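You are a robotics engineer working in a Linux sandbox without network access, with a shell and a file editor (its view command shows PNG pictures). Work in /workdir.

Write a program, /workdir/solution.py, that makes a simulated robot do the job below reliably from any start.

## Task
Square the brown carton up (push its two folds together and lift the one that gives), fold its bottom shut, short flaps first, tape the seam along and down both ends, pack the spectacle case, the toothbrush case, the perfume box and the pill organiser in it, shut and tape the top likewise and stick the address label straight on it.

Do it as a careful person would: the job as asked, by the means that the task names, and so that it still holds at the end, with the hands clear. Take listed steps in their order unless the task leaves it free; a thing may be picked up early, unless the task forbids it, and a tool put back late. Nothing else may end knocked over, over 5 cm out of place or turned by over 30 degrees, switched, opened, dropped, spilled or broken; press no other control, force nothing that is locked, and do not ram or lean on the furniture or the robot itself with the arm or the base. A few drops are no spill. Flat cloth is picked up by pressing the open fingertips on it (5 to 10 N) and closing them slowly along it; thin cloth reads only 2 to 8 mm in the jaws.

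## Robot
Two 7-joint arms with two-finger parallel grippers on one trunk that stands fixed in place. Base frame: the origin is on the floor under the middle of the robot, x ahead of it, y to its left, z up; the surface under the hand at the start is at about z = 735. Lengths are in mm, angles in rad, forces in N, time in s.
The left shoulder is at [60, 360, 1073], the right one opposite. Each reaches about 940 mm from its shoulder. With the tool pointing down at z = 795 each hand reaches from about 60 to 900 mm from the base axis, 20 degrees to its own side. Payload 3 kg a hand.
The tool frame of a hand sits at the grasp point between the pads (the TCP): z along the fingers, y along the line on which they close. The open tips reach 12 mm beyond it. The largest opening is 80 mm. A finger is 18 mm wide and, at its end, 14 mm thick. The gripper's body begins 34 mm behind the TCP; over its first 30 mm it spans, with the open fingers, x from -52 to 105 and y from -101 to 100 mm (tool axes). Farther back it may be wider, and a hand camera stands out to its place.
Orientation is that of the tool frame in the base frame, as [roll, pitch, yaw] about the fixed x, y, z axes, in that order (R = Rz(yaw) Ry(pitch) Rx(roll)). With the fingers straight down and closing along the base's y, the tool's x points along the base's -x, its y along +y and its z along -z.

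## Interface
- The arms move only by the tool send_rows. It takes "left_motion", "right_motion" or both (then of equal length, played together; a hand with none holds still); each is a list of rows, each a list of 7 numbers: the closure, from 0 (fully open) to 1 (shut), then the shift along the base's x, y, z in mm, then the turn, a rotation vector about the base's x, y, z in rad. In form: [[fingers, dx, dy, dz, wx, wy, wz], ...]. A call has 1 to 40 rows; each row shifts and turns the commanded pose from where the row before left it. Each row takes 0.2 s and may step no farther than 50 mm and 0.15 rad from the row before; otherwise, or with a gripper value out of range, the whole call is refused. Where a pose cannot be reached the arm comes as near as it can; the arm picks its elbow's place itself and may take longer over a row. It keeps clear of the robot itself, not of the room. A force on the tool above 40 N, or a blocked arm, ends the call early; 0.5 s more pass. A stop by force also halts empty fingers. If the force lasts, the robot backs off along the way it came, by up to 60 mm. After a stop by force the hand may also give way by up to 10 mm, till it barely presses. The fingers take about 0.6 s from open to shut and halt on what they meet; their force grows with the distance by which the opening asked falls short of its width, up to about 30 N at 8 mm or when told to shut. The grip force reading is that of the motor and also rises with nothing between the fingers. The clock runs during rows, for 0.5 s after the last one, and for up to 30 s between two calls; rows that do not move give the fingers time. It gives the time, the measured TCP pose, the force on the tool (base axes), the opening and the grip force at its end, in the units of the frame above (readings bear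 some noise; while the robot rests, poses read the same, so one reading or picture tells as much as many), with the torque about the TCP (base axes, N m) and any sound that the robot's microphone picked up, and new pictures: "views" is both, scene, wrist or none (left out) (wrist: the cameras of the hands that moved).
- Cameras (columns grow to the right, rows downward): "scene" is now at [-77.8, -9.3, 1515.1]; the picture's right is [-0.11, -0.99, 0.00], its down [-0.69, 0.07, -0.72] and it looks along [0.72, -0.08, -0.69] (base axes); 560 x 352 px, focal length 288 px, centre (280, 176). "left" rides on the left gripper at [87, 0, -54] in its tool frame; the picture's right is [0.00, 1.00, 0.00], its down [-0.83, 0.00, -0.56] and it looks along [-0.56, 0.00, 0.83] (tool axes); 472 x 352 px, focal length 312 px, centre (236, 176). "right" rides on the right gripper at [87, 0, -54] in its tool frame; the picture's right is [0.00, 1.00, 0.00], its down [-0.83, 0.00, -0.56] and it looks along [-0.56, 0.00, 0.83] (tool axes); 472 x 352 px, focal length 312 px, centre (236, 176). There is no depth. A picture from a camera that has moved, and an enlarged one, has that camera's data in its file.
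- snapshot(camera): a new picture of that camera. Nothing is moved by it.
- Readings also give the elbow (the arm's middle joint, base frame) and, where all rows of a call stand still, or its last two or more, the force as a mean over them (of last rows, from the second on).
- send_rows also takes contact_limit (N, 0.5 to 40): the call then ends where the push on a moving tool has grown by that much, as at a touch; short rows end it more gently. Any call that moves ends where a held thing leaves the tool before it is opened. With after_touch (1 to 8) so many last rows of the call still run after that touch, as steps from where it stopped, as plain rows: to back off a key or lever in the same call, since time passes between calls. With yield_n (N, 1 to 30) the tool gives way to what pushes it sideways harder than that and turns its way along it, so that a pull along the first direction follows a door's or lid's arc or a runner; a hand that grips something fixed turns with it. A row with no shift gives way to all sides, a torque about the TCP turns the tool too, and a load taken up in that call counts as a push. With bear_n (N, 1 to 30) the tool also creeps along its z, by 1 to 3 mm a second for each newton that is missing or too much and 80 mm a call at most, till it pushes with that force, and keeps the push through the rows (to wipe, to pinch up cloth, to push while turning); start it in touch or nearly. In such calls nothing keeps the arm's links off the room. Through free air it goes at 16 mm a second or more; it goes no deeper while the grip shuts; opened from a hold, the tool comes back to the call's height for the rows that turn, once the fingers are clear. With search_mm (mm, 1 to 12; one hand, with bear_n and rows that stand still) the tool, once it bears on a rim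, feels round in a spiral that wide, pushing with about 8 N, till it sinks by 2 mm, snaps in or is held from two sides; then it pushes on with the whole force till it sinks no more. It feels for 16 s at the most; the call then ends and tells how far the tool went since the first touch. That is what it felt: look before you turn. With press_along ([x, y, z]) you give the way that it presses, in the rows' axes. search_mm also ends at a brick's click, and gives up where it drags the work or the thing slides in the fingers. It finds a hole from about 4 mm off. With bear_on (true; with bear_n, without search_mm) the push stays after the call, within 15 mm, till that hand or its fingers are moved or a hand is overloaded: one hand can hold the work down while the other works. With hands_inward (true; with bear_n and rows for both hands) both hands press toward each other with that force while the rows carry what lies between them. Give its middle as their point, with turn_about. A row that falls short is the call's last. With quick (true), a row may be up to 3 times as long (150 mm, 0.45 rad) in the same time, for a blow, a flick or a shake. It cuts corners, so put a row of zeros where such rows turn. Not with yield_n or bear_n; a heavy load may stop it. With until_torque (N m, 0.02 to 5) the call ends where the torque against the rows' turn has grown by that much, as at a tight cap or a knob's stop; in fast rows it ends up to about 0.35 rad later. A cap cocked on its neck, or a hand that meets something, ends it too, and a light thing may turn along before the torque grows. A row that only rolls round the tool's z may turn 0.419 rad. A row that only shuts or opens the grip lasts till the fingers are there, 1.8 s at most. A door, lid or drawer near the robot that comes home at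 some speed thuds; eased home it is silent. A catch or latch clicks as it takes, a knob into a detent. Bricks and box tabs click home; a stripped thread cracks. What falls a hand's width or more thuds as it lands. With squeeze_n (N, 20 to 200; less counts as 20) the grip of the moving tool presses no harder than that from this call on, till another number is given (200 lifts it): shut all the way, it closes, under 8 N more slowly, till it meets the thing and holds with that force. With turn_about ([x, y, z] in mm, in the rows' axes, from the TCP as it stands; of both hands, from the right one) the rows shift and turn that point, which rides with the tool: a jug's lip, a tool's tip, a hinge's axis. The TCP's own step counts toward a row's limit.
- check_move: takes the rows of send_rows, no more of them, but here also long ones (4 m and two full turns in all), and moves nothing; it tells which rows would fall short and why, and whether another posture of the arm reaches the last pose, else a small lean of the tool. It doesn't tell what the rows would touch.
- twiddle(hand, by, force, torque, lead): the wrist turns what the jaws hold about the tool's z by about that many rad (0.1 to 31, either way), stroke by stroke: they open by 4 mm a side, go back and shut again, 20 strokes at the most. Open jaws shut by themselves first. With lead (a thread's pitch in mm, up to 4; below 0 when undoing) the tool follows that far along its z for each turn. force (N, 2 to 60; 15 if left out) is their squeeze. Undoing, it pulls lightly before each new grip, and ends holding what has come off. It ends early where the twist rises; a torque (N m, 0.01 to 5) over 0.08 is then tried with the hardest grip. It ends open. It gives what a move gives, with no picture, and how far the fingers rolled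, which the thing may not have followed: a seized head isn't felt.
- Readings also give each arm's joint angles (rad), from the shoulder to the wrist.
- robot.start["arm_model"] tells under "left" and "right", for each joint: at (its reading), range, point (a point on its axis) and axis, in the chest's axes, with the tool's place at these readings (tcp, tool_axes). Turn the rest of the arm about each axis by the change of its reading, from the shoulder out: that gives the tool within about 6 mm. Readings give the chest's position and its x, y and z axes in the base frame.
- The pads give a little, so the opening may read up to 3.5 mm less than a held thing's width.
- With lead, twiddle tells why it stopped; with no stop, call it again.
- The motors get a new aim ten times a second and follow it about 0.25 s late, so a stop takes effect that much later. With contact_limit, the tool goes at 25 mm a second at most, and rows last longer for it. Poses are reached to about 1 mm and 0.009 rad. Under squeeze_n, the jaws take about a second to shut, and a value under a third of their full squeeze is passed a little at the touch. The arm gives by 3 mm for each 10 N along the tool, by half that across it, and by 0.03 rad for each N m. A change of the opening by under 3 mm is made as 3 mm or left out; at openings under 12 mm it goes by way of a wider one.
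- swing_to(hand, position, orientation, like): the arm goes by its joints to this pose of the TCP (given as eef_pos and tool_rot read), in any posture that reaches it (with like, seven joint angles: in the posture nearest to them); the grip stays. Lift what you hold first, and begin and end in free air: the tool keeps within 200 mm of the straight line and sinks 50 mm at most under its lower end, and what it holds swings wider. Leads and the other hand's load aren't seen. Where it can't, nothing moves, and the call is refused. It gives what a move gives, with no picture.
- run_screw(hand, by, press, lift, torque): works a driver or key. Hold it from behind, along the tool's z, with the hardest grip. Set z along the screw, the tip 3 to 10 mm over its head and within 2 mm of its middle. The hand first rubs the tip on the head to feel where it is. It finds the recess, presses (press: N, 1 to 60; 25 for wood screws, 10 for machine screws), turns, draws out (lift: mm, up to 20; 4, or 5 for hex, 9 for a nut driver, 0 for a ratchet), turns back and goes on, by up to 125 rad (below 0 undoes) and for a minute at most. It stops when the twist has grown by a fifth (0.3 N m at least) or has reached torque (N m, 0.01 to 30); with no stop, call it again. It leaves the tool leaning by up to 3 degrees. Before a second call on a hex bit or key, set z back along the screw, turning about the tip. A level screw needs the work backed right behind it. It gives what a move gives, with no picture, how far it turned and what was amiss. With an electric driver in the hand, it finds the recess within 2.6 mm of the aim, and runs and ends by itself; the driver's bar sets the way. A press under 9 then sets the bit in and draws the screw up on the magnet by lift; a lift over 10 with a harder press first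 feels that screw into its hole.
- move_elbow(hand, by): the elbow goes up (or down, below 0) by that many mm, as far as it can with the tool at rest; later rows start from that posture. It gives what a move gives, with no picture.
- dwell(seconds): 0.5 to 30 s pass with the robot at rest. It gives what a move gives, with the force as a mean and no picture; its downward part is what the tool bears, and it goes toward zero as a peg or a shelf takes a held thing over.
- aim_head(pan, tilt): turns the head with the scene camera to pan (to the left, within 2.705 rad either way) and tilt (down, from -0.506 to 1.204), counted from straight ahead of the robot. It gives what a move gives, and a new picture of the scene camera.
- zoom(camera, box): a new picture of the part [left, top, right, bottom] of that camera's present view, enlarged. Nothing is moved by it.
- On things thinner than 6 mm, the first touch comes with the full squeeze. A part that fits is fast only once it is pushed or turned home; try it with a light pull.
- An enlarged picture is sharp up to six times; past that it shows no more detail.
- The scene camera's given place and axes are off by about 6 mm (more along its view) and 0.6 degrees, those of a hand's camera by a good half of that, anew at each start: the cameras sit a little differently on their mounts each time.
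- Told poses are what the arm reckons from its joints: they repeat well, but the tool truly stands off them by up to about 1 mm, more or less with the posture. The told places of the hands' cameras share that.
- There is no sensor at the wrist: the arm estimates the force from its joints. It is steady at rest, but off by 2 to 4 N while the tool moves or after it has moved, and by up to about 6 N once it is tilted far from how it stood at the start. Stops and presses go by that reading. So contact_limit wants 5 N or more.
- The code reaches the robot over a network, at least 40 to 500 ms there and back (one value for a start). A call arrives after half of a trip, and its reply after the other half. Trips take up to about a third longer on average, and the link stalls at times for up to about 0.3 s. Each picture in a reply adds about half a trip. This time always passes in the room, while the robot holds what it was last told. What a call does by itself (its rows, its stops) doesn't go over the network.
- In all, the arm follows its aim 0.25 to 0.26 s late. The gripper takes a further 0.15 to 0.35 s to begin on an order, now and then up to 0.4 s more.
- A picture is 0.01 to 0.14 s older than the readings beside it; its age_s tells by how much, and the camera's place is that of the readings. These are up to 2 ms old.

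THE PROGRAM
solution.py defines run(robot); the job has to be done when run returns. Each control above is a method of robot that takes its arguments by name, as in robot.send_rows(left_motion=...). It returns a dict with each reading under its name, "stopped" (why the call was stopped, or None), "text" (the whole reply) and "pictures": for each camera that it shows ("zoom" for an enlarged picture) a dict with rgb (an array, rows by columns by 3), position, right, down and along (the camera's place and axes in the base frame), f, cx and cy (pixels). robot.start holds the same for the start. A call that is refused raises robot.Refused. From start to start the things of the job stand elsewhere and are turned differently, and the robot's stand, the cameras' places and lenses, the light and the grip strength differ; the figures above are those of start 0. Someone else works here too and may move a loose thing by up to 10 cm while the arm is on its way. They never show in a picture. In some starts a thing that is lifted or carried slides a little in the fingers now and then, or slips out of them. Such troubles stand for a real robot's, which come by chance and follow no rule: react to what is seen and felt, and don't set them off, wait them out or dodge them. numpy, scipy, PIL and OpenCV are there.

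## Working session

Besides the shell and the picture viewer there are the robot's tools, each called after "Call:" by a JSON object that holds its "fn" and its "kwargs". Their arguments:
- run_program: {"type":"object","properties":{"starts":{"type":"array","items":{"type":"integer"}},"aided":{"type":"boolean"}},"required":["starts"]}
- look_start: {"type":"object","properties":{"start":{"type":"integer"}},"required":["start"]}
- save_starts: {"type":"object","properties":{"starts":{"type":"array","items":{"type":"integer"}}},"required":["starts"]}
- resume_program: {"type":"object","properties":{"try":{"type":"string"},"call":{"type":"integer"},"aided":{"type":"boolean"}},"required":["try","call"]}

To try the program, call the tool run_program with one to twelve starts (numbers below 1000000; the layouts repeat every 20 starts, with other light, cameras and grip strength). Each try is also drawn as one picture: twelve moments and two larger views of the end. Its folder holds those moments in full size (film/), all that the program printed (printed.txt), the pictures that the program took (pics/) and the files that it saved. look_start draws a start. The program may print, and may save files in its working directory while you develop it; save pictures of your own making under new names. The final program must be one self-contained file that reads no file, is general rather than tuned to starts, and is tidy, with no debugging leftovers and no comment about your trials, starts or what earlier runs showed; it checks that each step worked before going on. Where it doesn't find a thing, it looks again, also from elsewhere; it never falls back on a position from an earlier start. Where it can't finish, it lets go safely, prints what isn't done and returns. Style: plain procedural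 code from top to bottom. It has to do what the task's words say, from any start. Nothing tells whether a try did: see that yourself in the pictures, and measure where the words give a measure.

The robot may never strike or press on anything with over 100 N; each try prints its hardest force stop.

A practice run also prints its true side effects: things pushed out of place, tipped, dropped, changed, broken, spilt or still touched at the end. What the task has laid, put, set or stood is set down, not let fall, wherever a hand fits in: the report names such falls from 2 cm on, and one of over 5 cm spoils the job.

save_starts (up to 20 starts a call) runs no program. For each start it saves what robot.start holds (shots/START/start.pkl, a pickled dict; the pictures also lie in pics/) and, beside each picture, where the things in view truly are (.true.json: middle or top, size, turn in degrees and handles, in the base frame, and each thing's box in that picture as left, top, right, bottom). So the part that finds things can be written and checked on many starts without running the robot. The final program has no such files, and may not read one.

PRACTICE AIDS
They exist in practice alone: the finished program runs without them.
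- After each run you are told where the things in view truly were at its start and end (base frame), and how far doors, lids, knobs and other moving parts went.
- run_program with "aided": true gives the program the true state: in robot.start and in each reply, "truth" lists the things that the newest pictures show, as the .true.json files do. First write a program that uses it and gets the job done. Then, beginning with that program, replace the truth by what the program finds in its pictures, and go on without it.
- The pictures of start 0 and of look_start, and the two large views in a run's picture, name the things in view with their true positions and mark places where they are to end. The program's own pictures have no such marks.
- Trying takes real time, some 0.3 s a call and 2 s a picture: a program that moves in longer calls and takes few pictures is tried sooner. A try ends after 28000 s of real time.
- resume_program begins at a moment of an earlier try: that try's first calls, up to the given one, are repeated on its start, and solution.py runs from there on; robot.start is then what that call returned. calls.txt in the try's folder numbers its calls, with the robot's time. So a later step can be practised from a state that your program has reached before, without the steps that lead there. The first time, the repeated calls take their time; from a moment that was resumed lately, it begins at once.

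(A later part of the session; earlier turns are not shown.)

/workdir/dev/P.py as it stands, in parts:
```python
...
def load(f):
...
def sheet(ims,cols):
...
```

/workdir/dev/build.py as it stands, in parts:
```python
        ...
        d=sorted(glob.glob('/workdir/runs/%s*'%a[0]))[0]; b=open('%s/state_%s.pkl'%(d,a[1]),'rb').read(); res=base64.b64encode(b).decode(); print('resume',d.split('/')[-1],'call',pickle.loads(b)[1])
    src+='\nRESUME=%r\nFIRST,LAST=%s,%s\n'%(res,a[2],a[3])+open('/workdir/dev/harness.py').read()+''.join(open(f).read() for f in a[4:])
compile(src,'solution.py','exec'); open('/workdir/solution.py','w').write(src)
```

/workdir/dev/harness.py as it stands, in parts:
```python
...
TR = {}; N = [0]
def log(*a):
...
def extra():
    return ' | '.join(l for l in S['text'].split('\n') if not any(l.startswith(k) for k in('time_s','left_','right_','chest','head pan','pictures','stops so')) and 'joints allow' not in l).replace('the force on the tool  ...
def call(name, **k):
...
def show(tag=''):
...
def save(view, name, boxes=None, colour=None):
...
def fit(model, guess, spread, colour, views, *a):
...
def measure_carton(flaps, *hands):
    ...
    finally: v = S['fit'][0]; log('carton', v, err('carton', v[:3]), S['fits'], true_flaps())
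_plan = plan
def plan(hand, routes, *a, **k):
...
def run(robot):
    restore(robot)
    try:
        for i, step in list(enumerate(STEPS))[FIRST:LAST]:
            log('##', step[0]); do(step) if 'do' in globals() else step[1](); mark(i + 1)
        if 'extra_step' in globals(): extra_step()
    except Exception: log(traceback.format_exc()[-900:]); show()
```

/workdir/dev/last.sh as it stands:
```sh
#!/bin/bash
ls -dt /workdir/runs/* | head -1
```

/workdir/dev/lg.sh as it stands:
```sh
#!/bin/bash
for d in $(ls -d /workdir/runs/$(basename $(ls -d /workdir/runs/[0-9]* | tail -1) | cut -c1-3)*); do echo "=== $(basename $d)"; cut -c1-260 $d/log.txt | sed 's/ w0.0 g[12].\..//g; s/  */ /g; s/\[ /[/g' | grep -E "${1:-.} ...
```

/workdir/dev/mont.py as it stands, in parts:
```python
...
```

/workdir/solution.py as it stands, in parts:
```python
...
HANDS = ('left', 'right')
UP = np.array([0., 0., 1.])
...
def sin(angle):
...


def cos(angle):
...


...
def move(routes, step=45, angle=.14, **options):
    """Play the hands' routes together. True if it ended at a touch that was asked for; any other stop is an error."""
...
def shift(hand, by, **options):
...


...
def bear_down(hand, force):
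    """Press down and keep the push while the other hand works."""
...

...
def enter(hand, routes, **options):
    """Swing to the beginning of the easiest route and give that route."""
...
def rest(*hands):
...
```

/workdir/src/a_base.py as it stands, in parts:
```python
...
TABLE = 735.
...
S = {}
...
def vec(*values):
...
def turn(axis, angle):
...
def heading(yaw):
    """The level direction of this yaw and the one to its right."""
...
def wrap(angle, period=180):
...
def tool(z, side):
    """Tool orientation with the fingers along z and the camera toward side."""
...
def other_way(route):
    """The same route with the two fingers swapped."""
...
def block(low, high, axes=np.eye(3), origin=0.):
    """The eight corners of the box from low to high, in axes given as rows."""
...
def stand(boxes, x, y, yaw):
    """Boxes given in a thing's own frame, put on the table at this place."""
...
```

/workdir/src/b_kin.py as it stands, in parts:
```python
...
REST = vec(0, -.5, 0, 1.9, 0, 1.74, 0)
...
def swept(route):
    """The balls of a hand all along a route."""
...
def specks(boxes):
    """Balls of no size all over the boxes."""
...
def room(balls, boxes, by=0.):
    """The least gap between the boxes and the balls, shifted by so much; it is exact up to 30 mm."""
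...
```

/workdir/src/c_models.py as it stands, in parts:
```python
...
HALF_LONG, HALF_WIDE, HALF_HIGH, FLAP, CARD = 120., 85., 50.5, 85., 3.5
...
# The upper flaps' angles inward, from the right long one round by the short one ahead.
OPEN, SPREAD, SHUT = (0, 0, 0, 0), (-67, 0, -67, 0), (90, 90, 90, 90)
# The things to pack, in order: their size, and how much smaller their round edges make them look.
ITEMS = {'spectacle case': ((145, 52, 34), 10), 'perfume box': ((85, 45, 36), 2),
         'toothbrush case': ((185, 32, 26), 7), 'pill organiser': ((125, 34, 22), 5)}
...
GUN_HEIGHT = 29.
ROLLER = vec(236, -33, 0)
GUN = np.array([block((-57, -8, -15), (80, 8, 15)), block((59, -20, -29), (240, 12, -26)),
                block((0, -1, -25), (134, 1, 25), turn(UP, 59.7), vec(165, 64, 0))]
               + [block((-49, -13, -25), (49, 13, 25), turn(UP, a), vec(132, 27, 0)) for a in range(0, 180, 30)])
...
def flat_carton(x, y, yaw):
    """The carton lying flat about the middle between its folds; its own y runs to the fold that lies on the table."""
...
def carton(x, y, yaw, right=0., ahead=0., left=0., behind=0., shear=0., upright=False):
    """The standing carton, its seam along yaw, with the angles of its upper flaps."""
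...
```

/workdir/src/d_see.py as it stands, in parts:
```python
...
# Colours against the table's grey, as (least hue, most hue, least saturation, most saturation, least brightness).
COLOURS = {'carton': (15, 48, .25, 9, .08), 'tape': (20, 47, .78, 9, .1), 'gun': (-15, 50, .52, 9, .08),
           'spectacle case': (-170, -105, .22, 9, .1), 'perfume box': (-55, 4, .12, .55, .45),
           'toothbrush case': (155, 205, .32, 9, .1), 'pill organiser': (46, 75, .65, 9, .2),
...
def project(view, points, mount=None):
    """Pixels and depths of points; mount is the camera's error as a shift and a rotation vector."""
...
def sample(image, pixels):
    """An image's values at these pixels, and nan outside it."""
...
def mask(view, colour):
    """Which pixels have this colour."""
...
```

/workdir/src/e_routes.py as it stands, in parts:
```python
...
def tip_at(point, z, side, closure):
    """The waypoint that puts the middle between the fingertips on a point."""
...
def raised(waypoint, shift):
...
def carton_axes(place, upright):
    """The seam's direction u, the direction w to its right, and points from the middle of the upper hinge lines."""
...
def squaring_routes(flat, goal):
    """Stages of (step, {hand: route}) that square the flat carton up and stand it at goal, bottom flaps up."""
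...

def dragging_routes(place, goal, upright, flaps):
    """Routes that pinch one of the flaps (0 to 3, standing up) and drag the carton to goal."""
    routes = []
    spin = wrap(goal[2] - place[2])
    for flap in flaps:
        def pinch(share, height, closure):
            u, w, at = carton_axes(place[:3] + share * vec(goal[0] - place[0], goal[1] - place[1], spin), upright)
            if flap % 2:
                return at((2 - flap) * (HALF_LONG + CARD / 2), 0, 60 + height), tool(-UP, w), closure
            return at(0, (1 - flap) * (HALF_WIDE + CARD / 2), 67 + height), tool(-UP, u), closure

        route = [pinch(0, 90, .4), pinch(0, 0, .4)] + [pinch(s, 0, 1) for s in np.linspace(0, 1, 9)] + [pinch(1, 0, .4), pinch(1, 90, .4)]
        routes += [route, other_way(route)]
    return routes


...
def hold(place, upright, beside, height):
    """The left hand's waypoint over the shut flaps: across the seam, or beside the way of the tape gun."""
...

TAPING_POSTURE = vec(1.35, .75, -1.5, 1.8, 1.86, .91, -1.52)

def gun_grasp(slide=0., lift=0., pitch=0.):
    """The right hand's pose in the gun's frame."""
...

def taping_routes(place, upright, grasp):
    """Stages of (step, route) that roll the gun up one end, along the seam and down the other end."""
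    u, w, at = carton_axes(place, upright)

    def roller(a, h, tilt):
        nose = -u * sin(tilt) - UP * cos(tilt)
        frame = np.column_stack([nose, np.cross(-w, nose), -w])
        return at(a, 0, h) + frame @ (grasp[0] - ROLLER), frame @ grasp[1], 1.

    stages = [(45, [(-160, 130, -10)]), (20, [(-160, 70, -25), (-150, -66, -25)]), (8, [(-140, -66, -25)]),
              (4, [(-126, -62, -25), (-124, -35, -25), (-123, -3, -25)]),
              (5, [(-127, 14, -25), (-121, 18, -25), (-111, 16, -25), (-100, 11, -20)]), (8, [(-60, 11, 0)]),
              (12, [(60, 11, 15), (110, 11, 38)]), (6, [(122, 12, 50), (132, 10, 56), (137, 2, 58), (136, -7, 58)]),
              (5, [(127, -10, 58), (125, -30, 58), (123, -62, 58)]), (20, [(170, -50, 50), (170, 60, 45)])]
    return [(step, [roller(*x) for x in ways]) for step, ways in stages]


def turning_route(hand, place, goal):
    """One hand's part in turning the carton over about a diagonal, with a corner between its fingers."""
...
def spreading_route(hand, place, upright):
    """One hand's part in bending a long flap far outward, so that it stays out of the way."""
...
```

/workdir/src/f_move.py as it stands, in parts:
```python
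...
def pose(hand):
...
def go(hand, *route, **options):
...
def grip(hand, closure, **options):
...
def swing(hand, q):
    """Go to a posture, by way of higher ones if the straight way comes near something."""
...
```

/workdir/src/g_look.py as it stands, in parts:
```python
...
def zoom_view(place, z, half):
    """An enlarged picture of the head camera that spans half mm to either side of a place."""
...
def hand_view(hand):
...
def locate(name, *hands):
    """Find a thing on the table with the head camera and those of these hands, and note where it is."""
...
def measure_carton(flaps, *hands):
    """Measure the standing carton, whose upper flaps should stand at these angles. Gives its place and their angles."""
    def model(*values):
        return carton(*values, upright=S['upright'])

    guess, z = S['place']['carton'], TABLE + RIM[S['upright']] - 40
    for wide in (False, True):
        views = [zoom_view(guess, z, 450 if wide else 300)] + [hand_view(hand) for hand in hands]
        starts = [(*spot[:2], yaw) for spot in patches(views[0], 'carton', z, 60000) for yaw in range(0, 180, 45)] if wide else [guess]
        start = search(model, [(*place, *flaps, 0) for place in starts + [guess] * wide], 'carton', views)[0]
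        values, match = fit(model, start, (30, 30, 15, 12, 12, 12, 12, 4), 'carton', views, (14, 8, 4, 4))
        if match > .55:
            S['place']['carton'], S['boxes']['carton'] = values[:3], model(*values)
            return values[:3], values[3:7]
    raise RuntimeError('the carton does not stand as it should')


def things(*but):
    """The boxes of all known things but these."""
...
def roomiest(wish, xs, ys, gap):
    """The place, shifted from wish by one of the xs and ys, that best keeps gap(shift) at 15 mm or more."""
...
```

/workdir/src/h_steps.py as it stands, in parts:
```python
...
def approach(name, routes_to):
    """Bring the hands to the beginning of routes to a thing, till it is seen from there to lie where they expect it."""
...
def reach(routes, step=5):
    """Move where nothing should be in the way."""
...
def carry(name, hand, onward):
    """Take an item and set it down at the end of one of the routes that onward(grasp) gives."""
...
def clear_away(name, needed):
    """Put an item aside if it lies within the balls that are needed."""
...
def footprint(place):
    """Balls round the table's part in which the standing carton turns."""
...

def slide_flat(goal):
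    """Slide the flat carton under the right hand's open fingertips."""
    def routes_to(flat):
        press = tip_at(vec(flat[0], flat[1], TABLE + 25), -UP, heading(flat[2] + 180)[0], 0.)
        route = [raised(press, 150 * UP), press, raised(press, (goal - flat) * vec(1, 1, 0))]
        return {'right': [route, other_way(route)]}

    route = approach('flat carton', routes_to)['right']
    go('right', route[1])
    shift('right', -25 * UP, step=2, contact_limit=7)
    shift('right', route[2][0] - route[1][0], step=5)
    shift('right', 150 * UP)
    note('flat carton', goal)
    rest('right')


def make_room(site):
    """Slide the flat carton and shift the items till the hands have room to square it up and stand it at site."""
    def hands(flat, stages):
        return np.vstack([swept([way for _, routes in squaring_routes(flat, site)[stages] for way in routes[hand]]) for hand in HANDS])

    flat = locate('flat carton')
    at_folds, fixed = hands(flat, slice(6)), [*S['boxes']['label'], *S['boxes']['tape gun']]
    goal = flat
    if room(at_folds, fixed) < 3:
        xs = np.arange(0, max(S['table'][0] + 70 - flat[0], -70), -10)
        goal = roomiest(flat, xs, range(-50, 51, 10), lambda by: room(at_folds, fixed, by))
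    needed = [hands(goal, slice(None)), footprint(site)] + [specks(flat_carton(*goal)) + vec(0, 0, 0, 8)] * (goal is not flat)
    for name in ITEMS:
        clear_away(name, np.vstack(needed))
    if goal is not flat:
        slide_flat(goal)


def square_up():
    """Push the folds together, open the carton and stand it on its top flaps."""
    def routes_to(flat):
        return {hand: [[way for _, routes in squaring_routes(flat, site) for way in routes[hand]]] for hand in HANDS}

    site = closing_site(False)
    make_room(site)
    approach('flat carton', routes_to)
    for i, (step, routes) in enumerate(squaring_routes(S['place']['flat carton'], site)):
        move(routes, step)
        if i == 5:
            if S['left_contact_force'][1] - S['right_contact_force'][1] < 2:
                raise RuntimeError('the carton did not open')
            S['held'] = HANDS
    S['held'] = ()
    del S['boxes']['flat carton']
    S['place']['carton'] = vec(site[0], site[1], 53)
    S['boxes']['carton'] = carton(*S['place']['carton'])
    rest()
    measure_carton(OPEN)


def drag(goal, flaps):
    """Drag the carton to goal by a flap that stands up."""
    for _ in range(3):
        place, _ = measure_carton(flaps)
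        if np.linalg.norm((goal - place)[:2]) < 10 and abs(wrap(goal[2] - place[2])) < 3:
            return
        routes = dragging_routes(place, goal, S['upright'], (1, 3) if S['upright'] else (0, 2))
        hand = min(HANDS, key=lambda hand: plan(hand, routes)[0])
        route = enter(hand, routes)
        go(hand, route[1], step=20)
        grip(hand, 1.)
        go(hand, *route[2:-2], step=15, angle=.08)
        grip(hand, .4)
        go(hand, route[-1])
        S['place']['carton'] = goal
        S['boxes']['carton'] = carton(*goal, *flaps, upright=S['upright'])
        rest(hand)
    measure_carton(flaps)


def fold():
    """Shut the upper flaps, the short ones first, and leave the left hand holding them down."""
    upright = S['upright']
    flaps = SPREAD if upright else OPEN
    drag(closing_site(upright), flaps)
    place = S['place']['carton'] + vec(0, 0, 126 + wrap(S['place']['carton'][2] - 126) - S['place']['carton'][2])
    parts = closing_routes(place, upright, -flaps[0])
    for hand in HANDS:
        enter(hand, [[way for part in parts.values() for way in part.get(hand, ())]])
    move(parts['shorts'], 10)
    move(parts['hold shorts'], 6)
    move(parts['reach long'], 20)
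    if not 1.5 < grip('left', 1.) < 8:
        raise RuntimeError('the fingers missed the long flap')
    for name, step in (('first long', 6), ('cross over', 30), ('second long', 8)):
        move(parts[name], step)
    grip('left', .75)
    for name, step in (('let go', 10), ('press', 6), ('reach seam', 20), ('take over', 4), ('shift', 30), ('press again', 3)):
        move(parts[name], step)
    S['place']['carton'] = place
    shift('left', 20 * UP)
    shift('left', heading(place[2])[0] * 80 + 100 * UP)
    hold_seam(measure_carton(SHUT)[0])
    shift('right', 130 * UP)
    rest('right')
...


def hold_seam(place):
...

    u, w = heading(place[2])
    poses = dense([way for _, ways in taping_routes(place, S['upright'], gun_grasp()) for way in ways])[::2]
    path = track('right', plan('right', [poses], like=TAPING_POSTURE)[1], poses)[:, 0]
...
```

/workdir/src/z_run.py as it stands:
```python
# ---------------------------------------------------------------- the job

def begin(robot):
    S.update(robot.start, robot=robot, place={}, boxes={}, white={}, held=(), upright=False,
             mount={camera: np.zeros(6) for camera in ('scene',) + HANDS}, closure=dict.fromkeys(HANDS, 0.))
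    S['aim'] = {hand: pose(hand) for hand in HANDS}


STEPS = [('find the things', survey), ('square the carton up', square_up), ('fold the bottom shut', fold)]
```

```bash
cd /workdir; python3 - <<'E'
s=open('src/e_routes.py').read()
s=s.replace("def dragging_routes(",'''def tucking_route(hand, place, side):
    """One hand's part in bending a short bottom flap far inward, where it keeps the carton square."""
    u, w, at = carton_axes(place, False)
    out = u * np.sign(u[1]) * (1 if hand == 'left' else -1)

    def finger(angle):
        lean = np.interp(angle, [-20, 30, 128], [14, 20, 32])
        point = at(0, -26 * side, -CARD) + out * HALF_LONG + 46 * (UP * cos(angle) - out * sin(angle))
        point += (out * cos(angle) + UP * sin(angle)) * (CARD + 14 * abs(cos(angle + lean)))
        return tip_at(point, -out * sin(lean) - UP * cos(lean), w * side, 1.)

    above = raised(finger(-20), 70 * UP)
    return [above] + [finger(a) for a in (*np.linspace(-20, 128, 20), 110, 90, 70, 50)] + [above]


def dragging_routes(''')
open('src/e_routes.py','w').write(s)
s=open('src/h_steps.py').read()
s=s.replace("""    shift('right', route[2][0] - route[1][0], step=5)
""","""    bear_down('right', 8)
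    shift('right', route[2][0] - route[1][0], step=4, bear_n=8)
""")
s=s.replace("def drag(goal, flaps):",'''def tuck_short_flaps():
    place, _ = measure_carton(OPEN)
    routes = min(({hand: tucking_route(hand, place, side) for hand in HANDS} for side in (1, -1)),
                 key=lambda routes: sum(plan(hand, [route])[0] for hand, route in routes.items()))
    for hand, route in routes.items():
        enter(hand, [route])
    move(routes, 20)
    rest()
    measure_carton(TUCKED)


def drag(goal, flaps):''')
s=s.replace("flaps = SPREAD if upright else OPEN","flaps = SPREAD if upright else TUCKED")
open('src/h_steps.py','w').write(s)
s=open('src/c_models.py').read()
s=s.replace("OPEN, SPREAD, SHUT = (0, 0, 0, 0), (-67, 0, -67, 0), (90, 90, 90, 90)","OPEN, TUCKED, SPREAD, SHUT = (0, 0, 0, 0), (0, 60, 0, 60), (-67, 0, -67, 0), (90, 90, 90, 90)")
open('src/c_models.py','w').write(s)
s=open('src/z_run.py').read()
s=s.replace("('fold the bottom shut', fold)","('tuck', tuck_short_flaps), ('fold the bottom shut', fold)")
open('src/z_run.py','w').write(s)
s=open('dev/harness.py').read()
s=s.replace("""the force on the tool changed by as much as was asked; the commanded pose is now where it stopped','touch')""","""the force on the tool changed by as much as was asked','touch').replace("; the commanded pose now lies on the row's line, as far along as the tool got",'')""")
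s=s.replace("except Exception: log(traceback.format_exc()[-900:]); show()","except Exception as e: log('FAILED',repr(e),[(f.name,f.lineno) for f in traceback.extract_tb(e.__traceback__)][1:]); show()")
open('dev/harness.py','w').write(s)
E
python3 dev/build.py 072 1 1 4; wc -l solution.py
```

```text
resume 072_start0 call 39
1283 solution.py
```

Call:
{"fn": "resume_program", "kwargs": {"try": "072_start0", "call": 39, "aided": true}}

```text
start 0: the program ran to its end; ended at 250 s after 102 calls; force stops 0; side effects: lp carton back bottom is still touched; lp carton front bottom is still touched; picture: runs/073_start0/film.png
truly, at the start (base frame, mm): brown carton middle [703.0, -30.0, 737.0], turned -99.0 degrees; spectacle case middle [616.0, 215.0, 752.0], turned -89.0 degrees; brown carton inside top [659.0, -24.0, 823.0], turned -99.0 degrees; toothbrush case middle [669.0, -424.0, 748.0], turned -88.0 degrees; perfume box middle [706.0, 298.0, 753.0], turned -166.0 degrees; pill organiser middle [606.0, -430.0, 746.0], turned 81.0 degrees; address label middle [848.0, 165.0, 810.0], turned -89.0 degrees; brown carton back bottom flap middle [585.0, -184.0, 747.0], turned to 0.0 degrees (shut 90.0, open 0.0); brown carton back wall middle [678.0, -198.0, 747.0], turned to 178.0 degrees (shut 90.0, open 0.0); brown carton back top flap middle [770.0, -212.0, 747.0], turned to 0.0 degrees (shut 90.0, open 0.0); brown carton front bottom flap middle [610.0, -16.0, 737.0], turned to 0.0 degrees (shut 90.0, open 0.0); brown carton left bottom flap middle [619.0, 18.0, 744.0], turned to 0.0 degrees (shut 90.0, open 0.0); label feeder middle [874.0, 165.0, 772.0], turned -89.0 degrees; brown carton left wall middle [708.0, 4.0, 744.0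], turned to 2.0 degrees (shut 90.0, open 0.0); brown carton front top flap middle [796.0, -44.0, 737.0], turned to 0.0 degrees (shut 90.0, open 0.0); brown carton left top flap middle [797.0, -9.0, 744.0], turned to 0.0 degrees (shut 90.0, open 0.0)
truly, at the end (base frame, mm): brown carton middle [619.0, -144.0, 871.0], turned -51.0 degrees; spectacle case middle [616.0, 215.0, 752.0], turned -89.0 degrees; brown carton inside top [686.0, -89.0, 916.0], turned -51.0 degrees; toothbrush case middle [716.0, -464.0, 748.0], turned -89.0 degrees; perfume box middle [706.0, 298.0, 753.0], turned -166.0 degrees; pill organiser middle [606.0, -430.0, 746.0], turned 81.0 degrees; address label middle [848.0, 165.0, 810.0], turned -89.0 degrees; brown carton left bottom flap middle [637.0, -28.0, 918.0], turned to 90.0 degrees (shut 90.0, open 0.0); brown carton back bottom flap middle [720.0, -62.0, 922.0], turned to 90.3 degrees (shut 90.0, open 0.0); brown carton front bottom flap middle [652.0, -117.0, 922.0], turned to 90.3 degrees (shut 90.0, open 0.0); brown carton left wall middle [610.0, 6.0, 871.0], turned to 89.9 degrees (shut 90.0, open 0.0); brown carton back wall middle [754.0, -35.0, 871.0], turned to 90.1 degrees (shut 90.0, open 0.0); brown carton right bottom flap middle [736.0, -151.0, 918.0], turned to 90.0 degrees (shut 90.0, open 0.0); brown carton left top flap middle [610.0, 6.0, 782.0], turned to 0.0 degrees (shut 90.0, open 0.0); brown carton back top flap middle [753.0, -36.0, 778.0], turned to 2.0 degrees (shut 90.0, open 0.0); brown carton front top flap middle [619.0, -144.0, 778.0], turned to 0.3 degrees (shut 90.0, open 0.0)
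truly, parts that move: brown carton back bottom flap turns from 90 (shut) to 0 (open) degrees: 0 at the start, 0 to 90.3 on the way, 90.3 at the end; brown carton back wall turns from 90 (shut) to 0 (open) degrees: 178 at the start, 50.5 to 178 on the way, 90.1 at the end; brown carton back top flap turns from 90 (shut) to 0 (open) degrees: 0 at the start, 0 to 2.1 on the way, 2 at the end; brown carton front bottom flap turns from 90 (shut) to 0 (open) degrees: 0 at the start, -1.5 to 90.3 on the way, 90.3 at the end; brown carton left bottom flap turns from 90 (shut) to 0 (open) degrees: 0 at the start, 0 to 96.2 on the way, 90 at the end; brown carton left wall turns from 90 (shut) to 0 (open) degrees: 2 at the start, 2 to 129.5 on the way, 89.9 at the end; brown carton front top flap turns from 90 (shut) to 0 (open) degrees: 0 at the start, 0 to 1.5 on the way, 0.3 at the end; brown carton left top flap turns from 90 (shut) to 0 (open) degrees: 0 at the start, 0 to 0 on the way, 0 at the end
```

```bash
cd /workdir; dev/lg.sh
```

```text
=== 073_start0
[39] ## square the carton up
[40] flat carton [689.3 -115.2 -8.7] err [-0.4 -1.2 0.3] [0.98, 0.98]
[44] toothbrush case ('right',) [668.3 -424.7 91.6] err [-0.7 -0.7 -0.4] [0.75, 0.75]
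[50] send_rows stopped in row 5 (right hand): touch
[54] toothbrush case ('right',) [715.5 -464.7 91.8] err [-0.5 -0.7 0.8] [0.71, 0.71]
[59] flat carton ('right',) [688.6 -115. -8.6] err [-1.1 -1.1 0.4] [0.94, 0.94]
[61] send_rows stopped in row 9 (right hand): touch
[72] flat carton ('left', 'right') [681.7 -131.1 -8.7] err [-1. -1.1 0.3] [0.99, 0.99]
[79] flat carton ('left', 'right') [681.7 -131. -8.7] err [-1.1 -1.1 0.3] [0.99, 0.99]
[95] carton [678.6 -96.4 52.5 -1.7 -0.8 -1.5 0. -2.7] err [-0.7 1.9 -0.5] [0.94] ri=-0
[95] == mark 2 t=134
[95] ## tuck
[96] carton [678.6 -96.4 52.5 -1.7 -0.8 -1.5 0.1 -2.6] err [-0.7 1.8 -0.5] [0.93] ri=-0
[96] plan left 12.4 [0.1 0.9 0.6 0.8 -0.2 1.5 -3.3]
[96] plan right 11.8 [0.4 -0.1 -0.1 2.3 0.2 0.7 -2.4]
[96] plan left inf None
[96] plan right 10.6 [-0.4 -0. 0.6 2.2 0.2 0.8 0.7]
[96] plan left 12.4 [0.1 0.9 0.6 0.8 -0.2 1.5 -3.3]
[98] plan right 11.8 [0.4 -0.1 -0.1 2.3 0.2 0.7 -2.4]
[104] carton [678.6 -95.8 53. -1.2 61.3 -0.8 60. 0.6] err [-2.7 -1.6 -0. ] [0.88] 
[104] == mark 3 t=164
[104] ## fold the bottom shut
[105] carton [678.6 -95.9 53. -1.2 61.3 -0.9 60. 0.6] err [-2.7 -1.7 -0. ] [0.87] 
[114] carton [683.1 -96.5 126.7 -1.5 60. 0.4 62.2 3.5] err [0.9 -3.5 0.7] [0.9] 
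[135] carton [685. -89.5 128.9 92. 90. 93.4 90. 0.9] err [-0.4 -0.1 -0.1] [0.86] ba=88.2 fr=87.3 le=89.6 ri=89.6
[141] carton [685.4 -89.2 129.1 89.6 90. 91.6 90. 0.7] err [-1. 0.2 0.1] [0.89] ba=90.3 fr=90.3 le=90 ri=90
[141] == mark 4 t=249
```

```bash
cd /workdir; python3 - <<'E'
s=open('src/h_steps.py').read()
i=s.index('def slide_flat'); j=s.index('def square_up')
s=s[:i]+'''def slide_flat(goal):
    """Slide the flat carton under the right hand's open fingertips."""
    def routes_to(flat):
        press = tip_at(vec(flat[0], flat[1], TABLE + 25), -UP, heading(flat[2] + 180)[0], 0.)
        route = [raised(press, 150 * UP), press]
        return {'right': [route, other_way(route)]}

    go('right', approach('flat carton', routes_to)['right'][1])
    shift('right', -25 * UP, step=2, contact_limit=7)
    bear_down('right', 8)
    shift('right', (goal - S['place']['flat carton']) * vec(1, 1, 0), step=4, bear_n=8)
    shift('right', 150 * UP)
    rest('right')


def make_room(site):
    """Slide the flat carton and shift the items till the hands have room to square it up and stand it at site."""
    def hands(flat, stages):
        return np.vstack([swept([way for _, routes in squaring_routes(flat, site)[stages] for way in routes[hand]]) for hand in HANDS])

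    for _ in range(5):
        goal = flat = locate('flat carton')
        at_folds, fixed = hands(flat, slice(6)), [*S['boxes']['label'], *S['boxes']['tape gun']]
        if room(at_folds, fixed) < 2:
            xs = np.arange(0, np.clip(S['table'][0] + 70 - flat[0], -70, -1), -10)
            goal = roomiest(flat, xs, range(-50, 51, 10), lambda by: room(at_folds, fixed, by))
        slide = (goal != flat).any()
        needed = [hands(goal, slice(None)), footprint(site)] + [specks(flat_carton(*goal)) + vec(0, 0, 0, 8)] * int(slide)
        for name in ITEMS:
            clear_away(name, np.vstack(needed))
        if not slide:
            return
        slide_flat(goal)
    raise RuntimeError('there is no room at the folds')


'''+s[j:]
s=s.replace("    place = S['place']['carton'] + vec(0, 0, 126 + wrap(S['place']['carton'][2] - 126) - S['place']['carton'][2])\n","    place = S['place']['carton']\n")
s=s.replace("    S['place']['carton'] = place\n    shift('left', 20","    shift('left', 20")
s+='''# ---------------------------------------------------------------- taping

def at_gun(place, grasp, height, closure):
    frame = turn(UP, place[2])
    return vec(place[0], place[1], TABLE + GUN_HEIGHT + height) + frame @ grasp[0], frame @ grasp[1], closure


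def gun_in_hand():
    """Measure how the tape gun lies in the right hand, as the values of gun_grasp."""
    def model(*values):
        (p, R), (q, Q) = pose('right'), gun_grasp(*values)
        return (GUN - q) @ (R @ Q.T).T + p

    middle = model(0, 0, 0).mean((0, 1))
    views = [hand_view('right'), zoom_view(middle, middle[2], 260)]
    fits = [fit(model, (0, 0, pitch), (8, 4, 15), 'gun', views, (14, 8, 4, 4)) for pitch in (0, -20, 20)]
    values, match = max(fits, key=lambda result: result[1])
    if match < .4:
        raise RuntimeError('the tape gun is not in the hand')
    return values


def take_gun():
    """Pick the tape gun up and give the hand's pose in its frame."""
    route = approach('tape gun', lambda place: {'right': [[at_gun(place, gun_grasp(), height, .45) for height in (170, 0)]]})['right']
    go('right', raised(route[1], 50 * UP))
    reach({'right': route[1:]})
    if not 16 < grip('right', 1.) < 28:
        raise RuntimeError('the fingers missed the tape gun')
    S['held'] = ('right',)
    shift('right', 10 * UP, step=3)
    shift('right', 290 * UP, step=25)
    return gun_grasp(*gun_in_hand())


def put_gun_back():
    home = S['place']['tape gun']
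    enter('right', [[at_gun(home, gun_grasp(), height, 1.) for height in (300, 0)]])
    grasp = gun_grasp(*gun_in_hand())
    go('right', at_gun(home, grasp, 200, 1.), at_gun(home, grasp, 20, 1.), step=25)
    go('right', at_gun(home, grasp, -8, 1.), step=2, contact_limit=6)
    S['held'] = ()
    grip('right', .4)
    shift('right', 170 * UP)
    locate('tape gun', 'right')
    rest('right')


def tape():
    """Roll the tape gun over the seam and both ends while the left hand keeps the flaps down."""
    upright = S['upright']
    grasp = take_gun()
    place = S['place']['carton']
    stages = taping_routes(place, upright, grasp)
    enter('right', [[way for _, ways in stages for way in ways]], like=TAPING_POSTURE)
    for i, (step, ways) in enumerate(stages):
        if i == 6:
            shift('left', 35 * UP, step=15)
            go('left', hold(place, upright, True, 35), hold(place, upright, True, 3), step=25)
            bear_down('left', 18)
        go('right', *ways, step=step, angle=.06)
    shift('left', 60 * UP + 40 * heading(place[2])[1])
    swing('left', REST + vec(.7, 0, 0, 0, 0, 0, 0))
    go('right', *[way for _, ways in stages[:1] for way in ways][:0], raised(S['aim']['right'], 80 * UP))
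    put_gun_back()
    rest('left')
    if measure_carton(SHUT)[1].min() < 78:
        raise RuntimeError('the tape does not hold the flaps')


def tails():
    """How far the tape reaches down each end wall."""
    u, w, at = carton_axes(S['place']['carton'], S['upright'])
    out = []
    for hand, end in zip(HANDS, (1, -1)):
        enter(hand, [[(at(220 * end, 0, 170), tool(-UP, u * end), 0.)]])
        view = hand_view(hand)
        rest(hand)
        b, h = np.meshgrid(np.arange(-70., 71), np.arange(5., -100, -1))
        points = at(end * (HALF_LONG + CARD), 0, 0) + b[..., None] * w + h[..., None] * UP
        out.append(sample(view['rgb'], project(view, points)[0]))
    Image.fromarray(np.nan_to_num(np.hstack(out)).astype(np.uint8)).save('tails%d.png' % S['upright'])


# ---------------------------------------------------------------- packing

def packing_site():
    """Where the carton can be turned over and spread open, and leaves room above the items."""
    near, right, left = S['table']
    wish = vec(np.clip(near + 130, 690, 720), (left + right) / 2 + 80, 59)
    routes = [route for hand in HANDS for route in (turning_route(hand, S['place']['carton'], wish)[-4:], spreading_route(hand, wish, True))]
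    hands, body = np.vstack([swept(route) for route in routes]), specks(carton(*wish, *SPREAD, upright=True))
    boxes = things('carton')
    palms = boxes + [stand([block((-52, -107, 55), (52, 107, 200))], *S['place'][name])[0] for name in ITEMS if name in S['boxes']]
    return roomiest(wish, range(-30, 41, 10), range(-70, 71, 10), lambda by: min(room(hands, boxes, by) + 8, room(body, palms, by)))


def turn_over():
    """Turn the carton onto its taped bottom, between both hands."""
    place, _ = measure_carton(SHUT)
    goal = packing_site()
    routes = {hand: turning_route(hand, place, goal) for hand in HANDS}
    for hand, route in routes.items():
        enter(hand, [route])
    for first, last, step, angle in ((1, 2, 20, .14), (2, 3, 4, .14), (3, 5, 8, .04), (5, -4, 45, .14), (-4, -3, 10, .14),
                                     (-3, -2, 3, .14), (-2, -1, 8, .14), (-1, None, 30, .14)):
        S['held'] = HANDS * (first in (3, 5, -4, -3))
        move({hand: route[first:last] for hand, route in routes.items()}, step, angle)
    S['upright'], S['place']['carton'] = True, goal
    S['boxes']['carton'] = carton(*goal, upright=True)
    rest()
    measure_carton(OPEN)


def spread():
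    """Bend the long flaps outward, so that the hands can reach into the carton."""
    place, _ = measure_carton(OPEN)
    move({hand: enter(hand, [route, other_way(route)]) for hand in HANDS for route in [spreading_route(hand, place, True)]}, 12)
    S['boxes']['carton'] = carton(*place, *SPREAD, upright=True)
    rest()
    if measure_carton(SPREAD)[1][::2].max() > -50:
        raise RuntimeError('the long flaps do not stay out')


def pack(name):
    """Lay an item in the carton: the first two side by side, the others on top of them."""
    def onward(grasp):
        routes = []
        for way in (u, -u):
            down = tip_at(at(0, lane, -depth) - 10 * way, w * np.sign(lane) * sin(lean) - UP * cos(lean), way, 1.)
            routes.append([raised(p, (990 - p[0][2]) * UP) for p in (grasp, down)] + [raised(down, 25 * UP), down])
        return routes

    index = list(ITEMS).index(name)
    lane, lean = (38, -42)[index % 2], (20, 12)[index // 2]
    depth = (42 + (HALF_WIDE - abs(lane)) * sin(lean)) / cos(lean)
    place, _ = measure_carton(SPREAD)
    u, w, at = carton_axes(place, True)
    hand = HANDS[int(S['place'][name][1] < place[1])]
    carry(name, hand, onward)
    rest(hand)


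'''
s=s.replace("    go('right', *[way for _, ways in stages[:1] for way in ways][:0], raised(S['aim']['right'], 80 * UP))\n","    shift('right', 80 * UP)\n")
open('src/h_steps.py','w').write(s)
s=open('src/g_look.py').read()
s=s.replace("""        if match > .55:
""","""        if match > .55:
            if not 0 <= values[2] < 180:
                values = np.r_[values[:2], values[2] % 180, np.roll(values[3:7], 2), values[7]]
""")
open('src/g_look.py','w').write(s)
s=open('src/z_run.py').read()
s=s.replace("('fold the bottom shut', fold)]","('fold the bottom shut', fold),\n ('tape', tape), ('tails', tails), ('turn', turn_over), ('spread', spread)] + [(n, lambda n=n: pack(n)) for n in ITEMS] + [('fold', fold), ('tape', tape), ('tails', tails)]")
open('src/z_run.py','w').write(s)
s=open('dev/harness.py').read()
s=s.replace("_plan = plan","""_gih = gun_in_hand
def gun_in_hand():
    S['fits'] = []; v = _gih(); t = TR.get('red tape gun'); o = ''
    if t and 'red tape gun' in S['seen']:
        p, R = pose('right'); G = gun_grasp()[1] @ R.T; H = G @ (vec(*t['handles'][0]) - p); D = G @ (vec(*t['centre']) - t['handles'][0]); o = 'true tcp %s dir %s' % (-H, D)
    log('in hand', v, S['fits'], o, 'grip', S['right_grasp_force']); return v
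_plan = plan""")
open('dev/harness.py','w').write(s)
E
python3 dev/build.py 073 4 4 8
```

```text
resume 073_start0 call 141
```

Call:
{"fn": "resume_program", "kwargs": {"try": "073_start0", "call": 141, "aided": true}}

```text
start 0: the program ran to its end; ended at 320 s after 34 calls; force stops 0; side effects: lp gun is still touched; picture: runs/074_start0/film.png
truly, at the start (base frame, mm): brown carton middle [703.0, -30.0, 737.0], turned -99.0 degrees; spectacle case middle [616.0, 215.0, 752.0], turned -89.0 degrees; brown carton inside top [659.0, -24.0, 823.0], turned -99.0 degrees; toothbrush case middle [669.0, -424.0, 748.0], turned -88.0 degrees; perfume box middle [706.0, 298.0, 753.0], turned -166.0 degrees; pill organiser middle [606.0, -430.0, 746.0], turned 81.0 degrees; address label middle [848.0, 165.0, 810.0], turned -89.0 degrees; brown carton back bottom flap middle [585.0, -184.0, 747.0], turned to 0.0 degrees (shut 90.0, open 0.0); brown carton back wall middle [678.0, -198.0, 747.0], turned to 178.0 degrees (shut 90.0, open 0.0); brown carton back top flap middle [770.0, -212.0, 747.0], turned to 0.0 degrees (shut 90.0, open 0.0); brown carton front bottom flap middle [610.0, -16.0, 737.0], turned to 0.0 degrees (shut 90.0, open 0.0); brown carton left bottom flap middle [619.0, 18.0, 744.0], turned to 0.0 degrees (shut 90.0, open 0.0); label feeder middle [874.0, 165.0, 772.0], turned -89.0 degrees; brown carton left wall middle [708.0, 4.0, 744.0], turned to 2.0 degrees (shut 90.0, open 0.0); brown carton front top flap middle [796.0, -44.0, 737.0], turned to 0.0 degrees (shut 90.0, open 0.0); brown carton left top flap middle [797.0, -9.0, 744.0], turned to 0.0 degrees (shut 90.0, open 0.0)
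truly, at the end (base frame, mm): brown carton middle [620.0, -143.0, 871.0], turned -51.0 degrees; spectacle case middle [616.0, 215.0, 752.0], turned -89.0 degrees; perfume box middle [706.0, 298.0, 753.0], turned -166.0 degrees; address label middle [848.0, 165.0, 810.0], turned -89.0 degrees; red tape gun middle [541.0, 99.0, 1200.0], turned -47.0 degrees; brown carton left bottom flap middle [639.0, -27.0, 918.0], turned to 90.0 degrees (shut 90.0, open 0.0); brown carton left wall middle [612.0, 7.0, 871.0], turned to 89.9 degrees (shut 90.0, open 0.0); brown carton front bottom flap middle [654.0, -116.0, 922.0], turned to 90.2 degrees (shut 90.0, open 0.0); brown carton back bottom flap middle [722.0, -61.0, 922.0], turned to 90.3 degrees (shut 90.0, open 0.0); brown carton back wall middle [756.0, -34.0, 871.0], turned to 90.1 degrees (shut 90.0, open 0.0)
truly, parts that move: brown carton back bottom flap turns from 90 (shut) to 0 (open) degrees: 0 at the start, 0 to 90.3 on the way, 90.3 at the end; brown carton back wall turns from 90 (shut) to 0 (open) degrees: 178 at the start, 50.5 to 178 on the way, 90.1 at the end; brown carton back top flap turns from 90 (shut) to 0 (open) degrees: 0 at the start, 0 to 2.7 on the way, 1.6 at the end; brown carton front bottom flap turns from 90 (shut) to 0 (open) degrees: 0 at the start, -1.5 to 90.3 on the way, 90.2 at the end; brown carton left bottom flap turns from 90 (shut) to 0 (open) degrees: 0 at the start, 0 to 96.2 on the way, 90 at the end; brown carton left wall turns from 90 (shut) to 0 (open) degrees: 2 at the start, 2 to 129.5 on the way, 89.9 at the end; brown carton front top flap turns from 90 (shut) to 0 (open) degrees: 0 at the start, -0.4 to 1.8 on the way, -0.4 at the end; brown carton left top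 flap turns from 90 (shut) to 0 (open) degrees: 0 at the start, 0 to 0 on the way, 0 at the end
```

```bash
cd /workdir; dev/lg.sh
```

```text
=== 074_start0
[141] ## tape
[145] tape gun ('right',) [798.7 -430.2 -79.6] err [0.7 -1.2 0.4] [0.67, 0.67]
[152] in hand [-0.3 -4.1 -3.5] [0.78, 0.76, 0.69] true tcp [57. -0.2 3.8] dir [93.4 17.2 0.5] grip 30.4
[152] plan right 10.3 [1. 0.7 -1.3 1.6 1.8 1.1 -1.4]
[175] FAILED RuntimeError('the right arm cannot swing there') [('tape', 1262), ('put_gun_back', 1235), ('enter', 808), ('swing', 800), ('swing_straight', 773), ('swing_straight', 773), ('swing_straight', 773), ('swing_straight', 772)]
[175] l p[345.9 119.1 1329.4] F[-0.7 0.2 -1.7] w47.9 g0.1 r p[511.9 126.1 1213.4] F[-2.1 0.6 -2.1] w22.1 g29.9 
```

```bash
cd /workdir; d=$(dev/last.sh); cat > /tmp/g1.py <<'E'
exec(open('/workdir/dev/P.py').read())
ims=[]
for f in sys.argv[1:]:
    D=pickle.load(open(f,'rb')); S.update(D['S']); t=D['TR']['red tape gun']
    for v in D['views']: ims.append(np.clip(v['rgb']/S['white'][v['camera']]*150,0,255).astype(np.uint8))
sheet(ims,2)
E
python3 /tmp/g1.py $d/f145.pkl $d/f152.pkl; cp m.png /tmp/a.png; python3 dev/mont.py 2 1 $d/f145_0.png $d/f145_1.png $d/f152_0.png $d/f152_1.png; python3 -c "
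from PIL import Image
a=Image.open('/tmp/a.png');b=Image.open('/workdir/m.png');m=Image.new('RGB',(a.width,1056));m.paste(a,(0,0));m.paste(b.crop((0,352,b.width,704)),(0,704));m.save('/workdir/m.png')"
```

```text
(no output)
```

View /workdir/m.png

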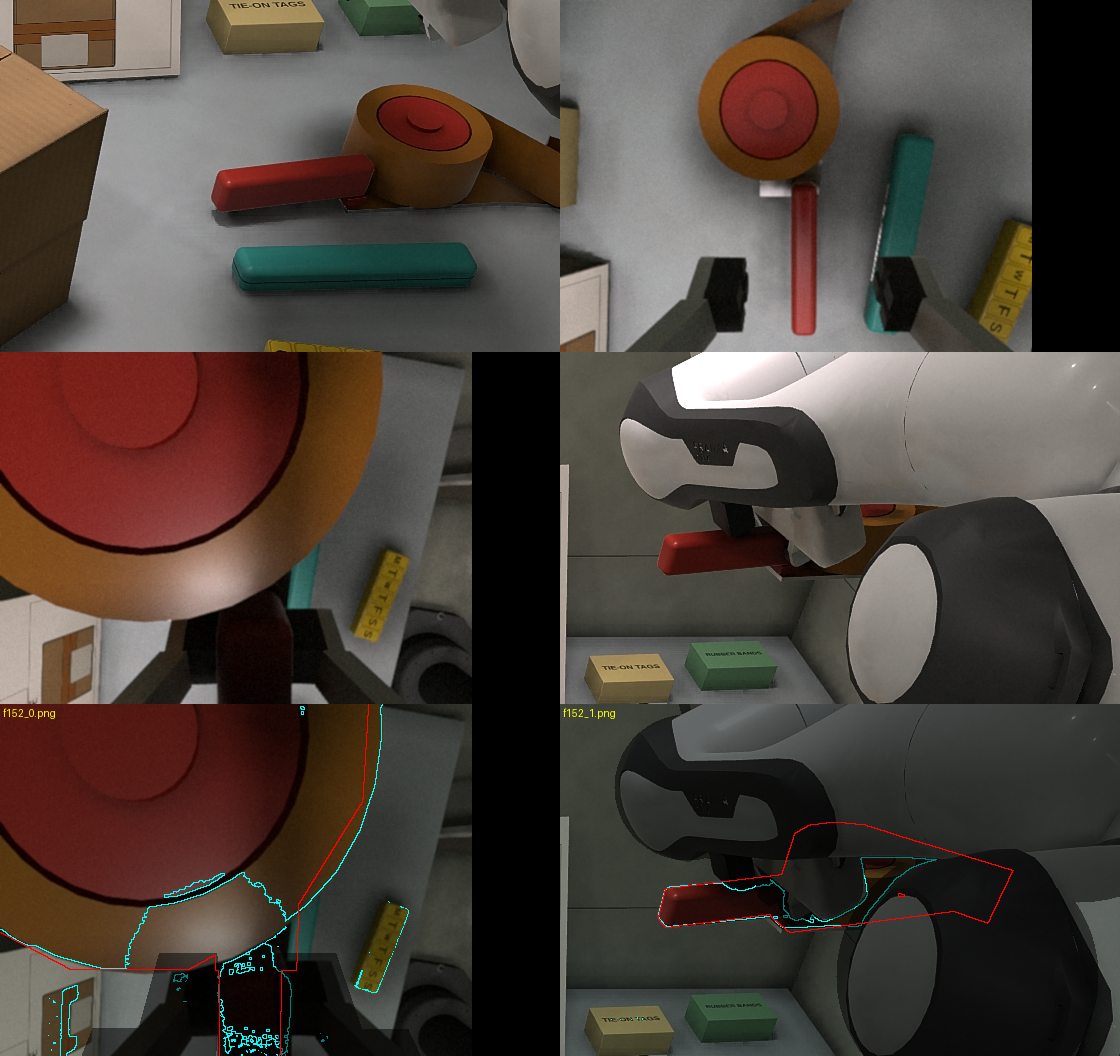

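```bash
cd /workdir; python3 - <<'E'
s=open('src/h_steps.py').read()
i=s.index('def at_gun'); j=s.index('def tails')
s=s[:i]+'''def at_gun(place, height, closure):
    frame = turn(UP, place[2])
    return vec(place[0], place[1], TABLE + GUN_HEIGHT + height) + frame @ GUN_GRASP[0], frame @ GUN_GRASP[1], closure


def hub():
    """The pixels that the red hub of the tape roll fills in the right hand's picture."""
    red = mask(hand_view('right'), 'hub')[:240].astype(np.uint8)
    outlines = cv2.findContours(cv2.morphologyEx(red, cv2.MORPH_OPEN, np.ones((7, 7), np.uint8)), cv2.RETR_EXTERNAL, cv2.CHAIN_APPROX_SIMPLE)[0]
    filled = np.zeros_like(red)
    if outlines:
        cv2.fillConvexPoly(filled, cv2.convexHull(max(outlines, key=cv2.contourArea)), 1)
    return filled > 0


def gun_slipped():
    now = hub()
    return (now ^ S['hub']).sum() > .1 * (now | S['hub']).sum()


def take_gun():
    route = approach('tape gun', lambda place: {'right': [[at_gun(place, height, .45) for height in (170, 0)]]})['right']
    go('right', raised(route[1], 50 * UP))
    reach({'right': route[1:]})
    if not 16 < grip('right', 1.) < 28:
        raise RuntimeError('the fingers missed the tape gun')
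    S['hub'], S['held'] = hub(), ('right',)
    shift('right', 10 * UP, step=3)
    shift('right', 290 * UP, step=25)


def put_gun_back():
    """Lay the tape gun where it was; the table levels it if it has tipped in the fingers."""
    home = S['place']['tape gun']
    enter('right', [[at_gun(home, height, 1.) for height in (300, 0)]])
    go('right', at_gun(home, 130 if gun_slipped() else 20, 1.), step=25)
    go('right', at_gun(home, -3, 1.), step=3, contact_limit=14)
    S['held'] = ()
    grip('right', .4)
    shift('right', 170 * UP)
    locate('tape gun', 'right')
    rest('right')


def tape():
    """Roll the tape gun over the seam and both ends while the left hand keeps the flaps down."""
    upright, place = S['upright'], S['place']['carton']
    stages = taping_routes(place, upright)
    take_gun()
    enter('right', [[way for _, ways in stages for way in ways]], like=TAPING_POSTURE)
    gun_slipped()
    for i, (step, ways) in enumerate(stages):
        if i == 6:
            shift('left', 35 * UP, step=15)
            go('left', hold(place, upright, True, 35), hold(place, upright, True, 3), step=25)
            bear_down('left', 18)
        go('right', *ways, step=step, angle=.06)
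        if i in (5, 8, 9): gun_slipped()
    shift('left', 60 * UP + 40 * heading(place[2])[1])
    put_gun_back()
    rest('left')
    if measure_carton(SHUT)[1].min() < 78:
        raise RuntimeError('the tape does not hold the flaps')


'''+s[j:]
s=s.replace("taping_routes(place, S['upright'], gun_grasp())","taping_routes(place, S['upright'])")
open('src/h_steps.py','w').write(s)
s=open('src/e_routes.py').read()
i=s.index('TAPING_POSTURE ='); j=s.index('def taping_routes')
s=s[:i]+'''# The right hand's pose in the tape gun's frame, and the arm's posture at the beginning of a strip.
GUN_GRASP = vec(56, 0, 2.5), tool(vec(sin(28), 0, -cos(28)), vec(1, 0, 0))
TAPING_POSTURE = vec(1.35, .75, -1.5, 1.8, 1.86, .91, -1.52)


'''+s[j:]
s=s.replace("def taping_routes(place, upright, grasp):","def taping_routes(place, upright):").replace("(grasp[0] - ROLLER), frame @ grasp[1]","(GUN_GRASP[0] - ROLLER), frame @ GUN_GRASP[1]")
s=s.replace("(20, [(170, -50, 50), (170, 60, 45)])]","(20, [(170, -50, 50), (170, 60, 45)]),\n              (30, [(60, 80, 15), (-160, 130, -10)])]")
s=s.replace('''along the seam and down the other end."""''','''along the seam, down the other end and back."""''')
open('src/e_routes.py','w').write(s)
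s=open('src/d_see.py').read()
s=s.replace("'gun': (-15, 50, .52, 9, .08),","'gun': (-15, 50, .52, 9, .08),\n           'hub': (-20, 17, .45, 9, .12),")
open('src/d_see.py','w').write(s)
s=open('dev/harness.py').read()
i=s.index('_gih ='); j=s.index('_plan = plan')
s=s[:i]+'''_hub = hub
def hub():
    h = _hub(); t = TR.get('red tape gun'); o = ''
    if t and 'red tape gun' in S['seen']:
        p, R = pose('right'); G = GUN_GRASP[1] @ R.T; H = G @ (vec(*t['handles'][0]) - p); D = G @ (vec(*t['centre']) - t['handles'][0]); o = 'true tcp %s dir %s' % (-H, D)
    b = S.get('hub', h); log('hub', h.sum(), '%.3f' % ((h ^ b).sum() / max((h | b).sum(), 1)), o, 'grip', S['right_grasp_force'], 'F', S['right_contact_force']); return h
'''+s[j:]
open('dev/harness.py','w').write(s)
E
python3 dev/build.py 073 4 4 8
```

```text
resume 073_start0 call 141
```

Call:
{"fn": "resume_program", "kwargs": {"try": "073_start0", "call": 141, "aided": true}}

```text
start 0: the program ran to its end; ended at 422 s after 77 calls; force stops 0; side effects: none; picture: runs/075_start0/film.png
truly, at the start (base frame, mm): brown carton middle [703.0, -30.0, 737.0], turned -99.0 degrees; spectacle case middle [616.0, 215.0, 752.0], turned -89.0 degrees; brown carton inside top [659.0, -24.0, 823.0], turned -99.0 degrees; toothbrush case middle [669.0, -424.0, 748.0], turned -88.0 degrees; perfume box middle [706.0, 298.0, 753.0], turned -166.0 degrees; pill organiser middle [606.0, -430.0, 746.0], turned 81.0 degrees; address label middle [848.0, 165.0, 810.0], turned -89.0 degrees; brown carton back bottom flap middle [585.0, -184.0, 747.0], turned to 0.0 degrees (shut 90.0, open 0.0); brown carton back wall middle [678.0, -198.0, 747.0], turned to 178.0 degrees (shut 90.0, open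 0.0); brown carton back top flap middle [770.0, -212.0, 747.0], turned to 0.0 degrees (shut 90.0, open 0.0); brown carton front bottom flap middle [610.0, -16.0, 737.0], turned to 0.0 degrees (shut 90.0, open 0.0); brown carton left bottom flap middle [619.0, 18.0, 744.0], turned to 0.0 degrees (shut 90.0, open 0.0); label feeder middle [874.0, 165.0, 772.0], turned -89.0 degrees; brown carton left wall middle [708.0, 4.0, 744.0], turned to 2.0 degrees (shut 90.0, open 0.0); brown carton front top flap middle [796.0, -44.0, 737.0], turned to 0.0 degrees (shut 90.0, open 0.0); brown carton left top flap middle [797.0, -9.0, 744.0], turned to 0.0 degrees (shut 90.0, open 0.0)
truly, at the end (base frame, mm): brown carton middle [765.0, -148.0, 787.0], turned -122.0 degrees; spectacle case middle [616.0, 215.0, 752.0], turned -89.0 degrees; brown carton inside top [691.0, -102.0, 743.0], turned -122.0 degrees; toothbrush case middle [716.0, -464.0, 748.0], turned -89.0 degrees; perfume box middle [706.0, 298.0, 753.0], turned -166.0 degrees; pill organiser middle [606.0, -430.0, 746.0], turned 81.0 degrees; address label middle [848.0, 165.0, 810.0], turned -89.0 degrees
truly, parts that move: brown carton back bottom flap turns from 90 (shut) to 0 (open) degrees: 0 at the start, 0 to 90.3 on the way, 90.2 at the end; brown carton back wall turns from 90 (shut) to 0 (open) degrees: 178 at the start, 90.1 to 178 on the way, 90.2 at the end; brown carton back top flap turns from 90 (shut) to 0 (open) degrees: 0 at the start, -67.1 to 1.5 on the way, -59.8 at the end; brown carton front bottom flap turns from 90 (shut) to 0 (open) degrees: 0 at the start, 0 to 90.3 on the way, 90.2 at the end; brown carton left bottom flap turns from 90 (shut) to 0 (open) degrees: 0 at the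 start, 0 to 90 on the way, 89.9 at the end; brown carton left wall turns from 90 (shut) to 0 (open) degrees: 2 at the start, 2 to 89.9 on the way, 89.8 at the end; brown carton front top flap turns from 90 (shut) to 0 (open) degrees: 0 at the start, -62.2 to 0.4 on the way, -62.2 at the end; brown carton left top flap turns from 90 (shut) to 0 (open) degrees: 0 at the start, 0 to 0 on the way, 0 at the end
```

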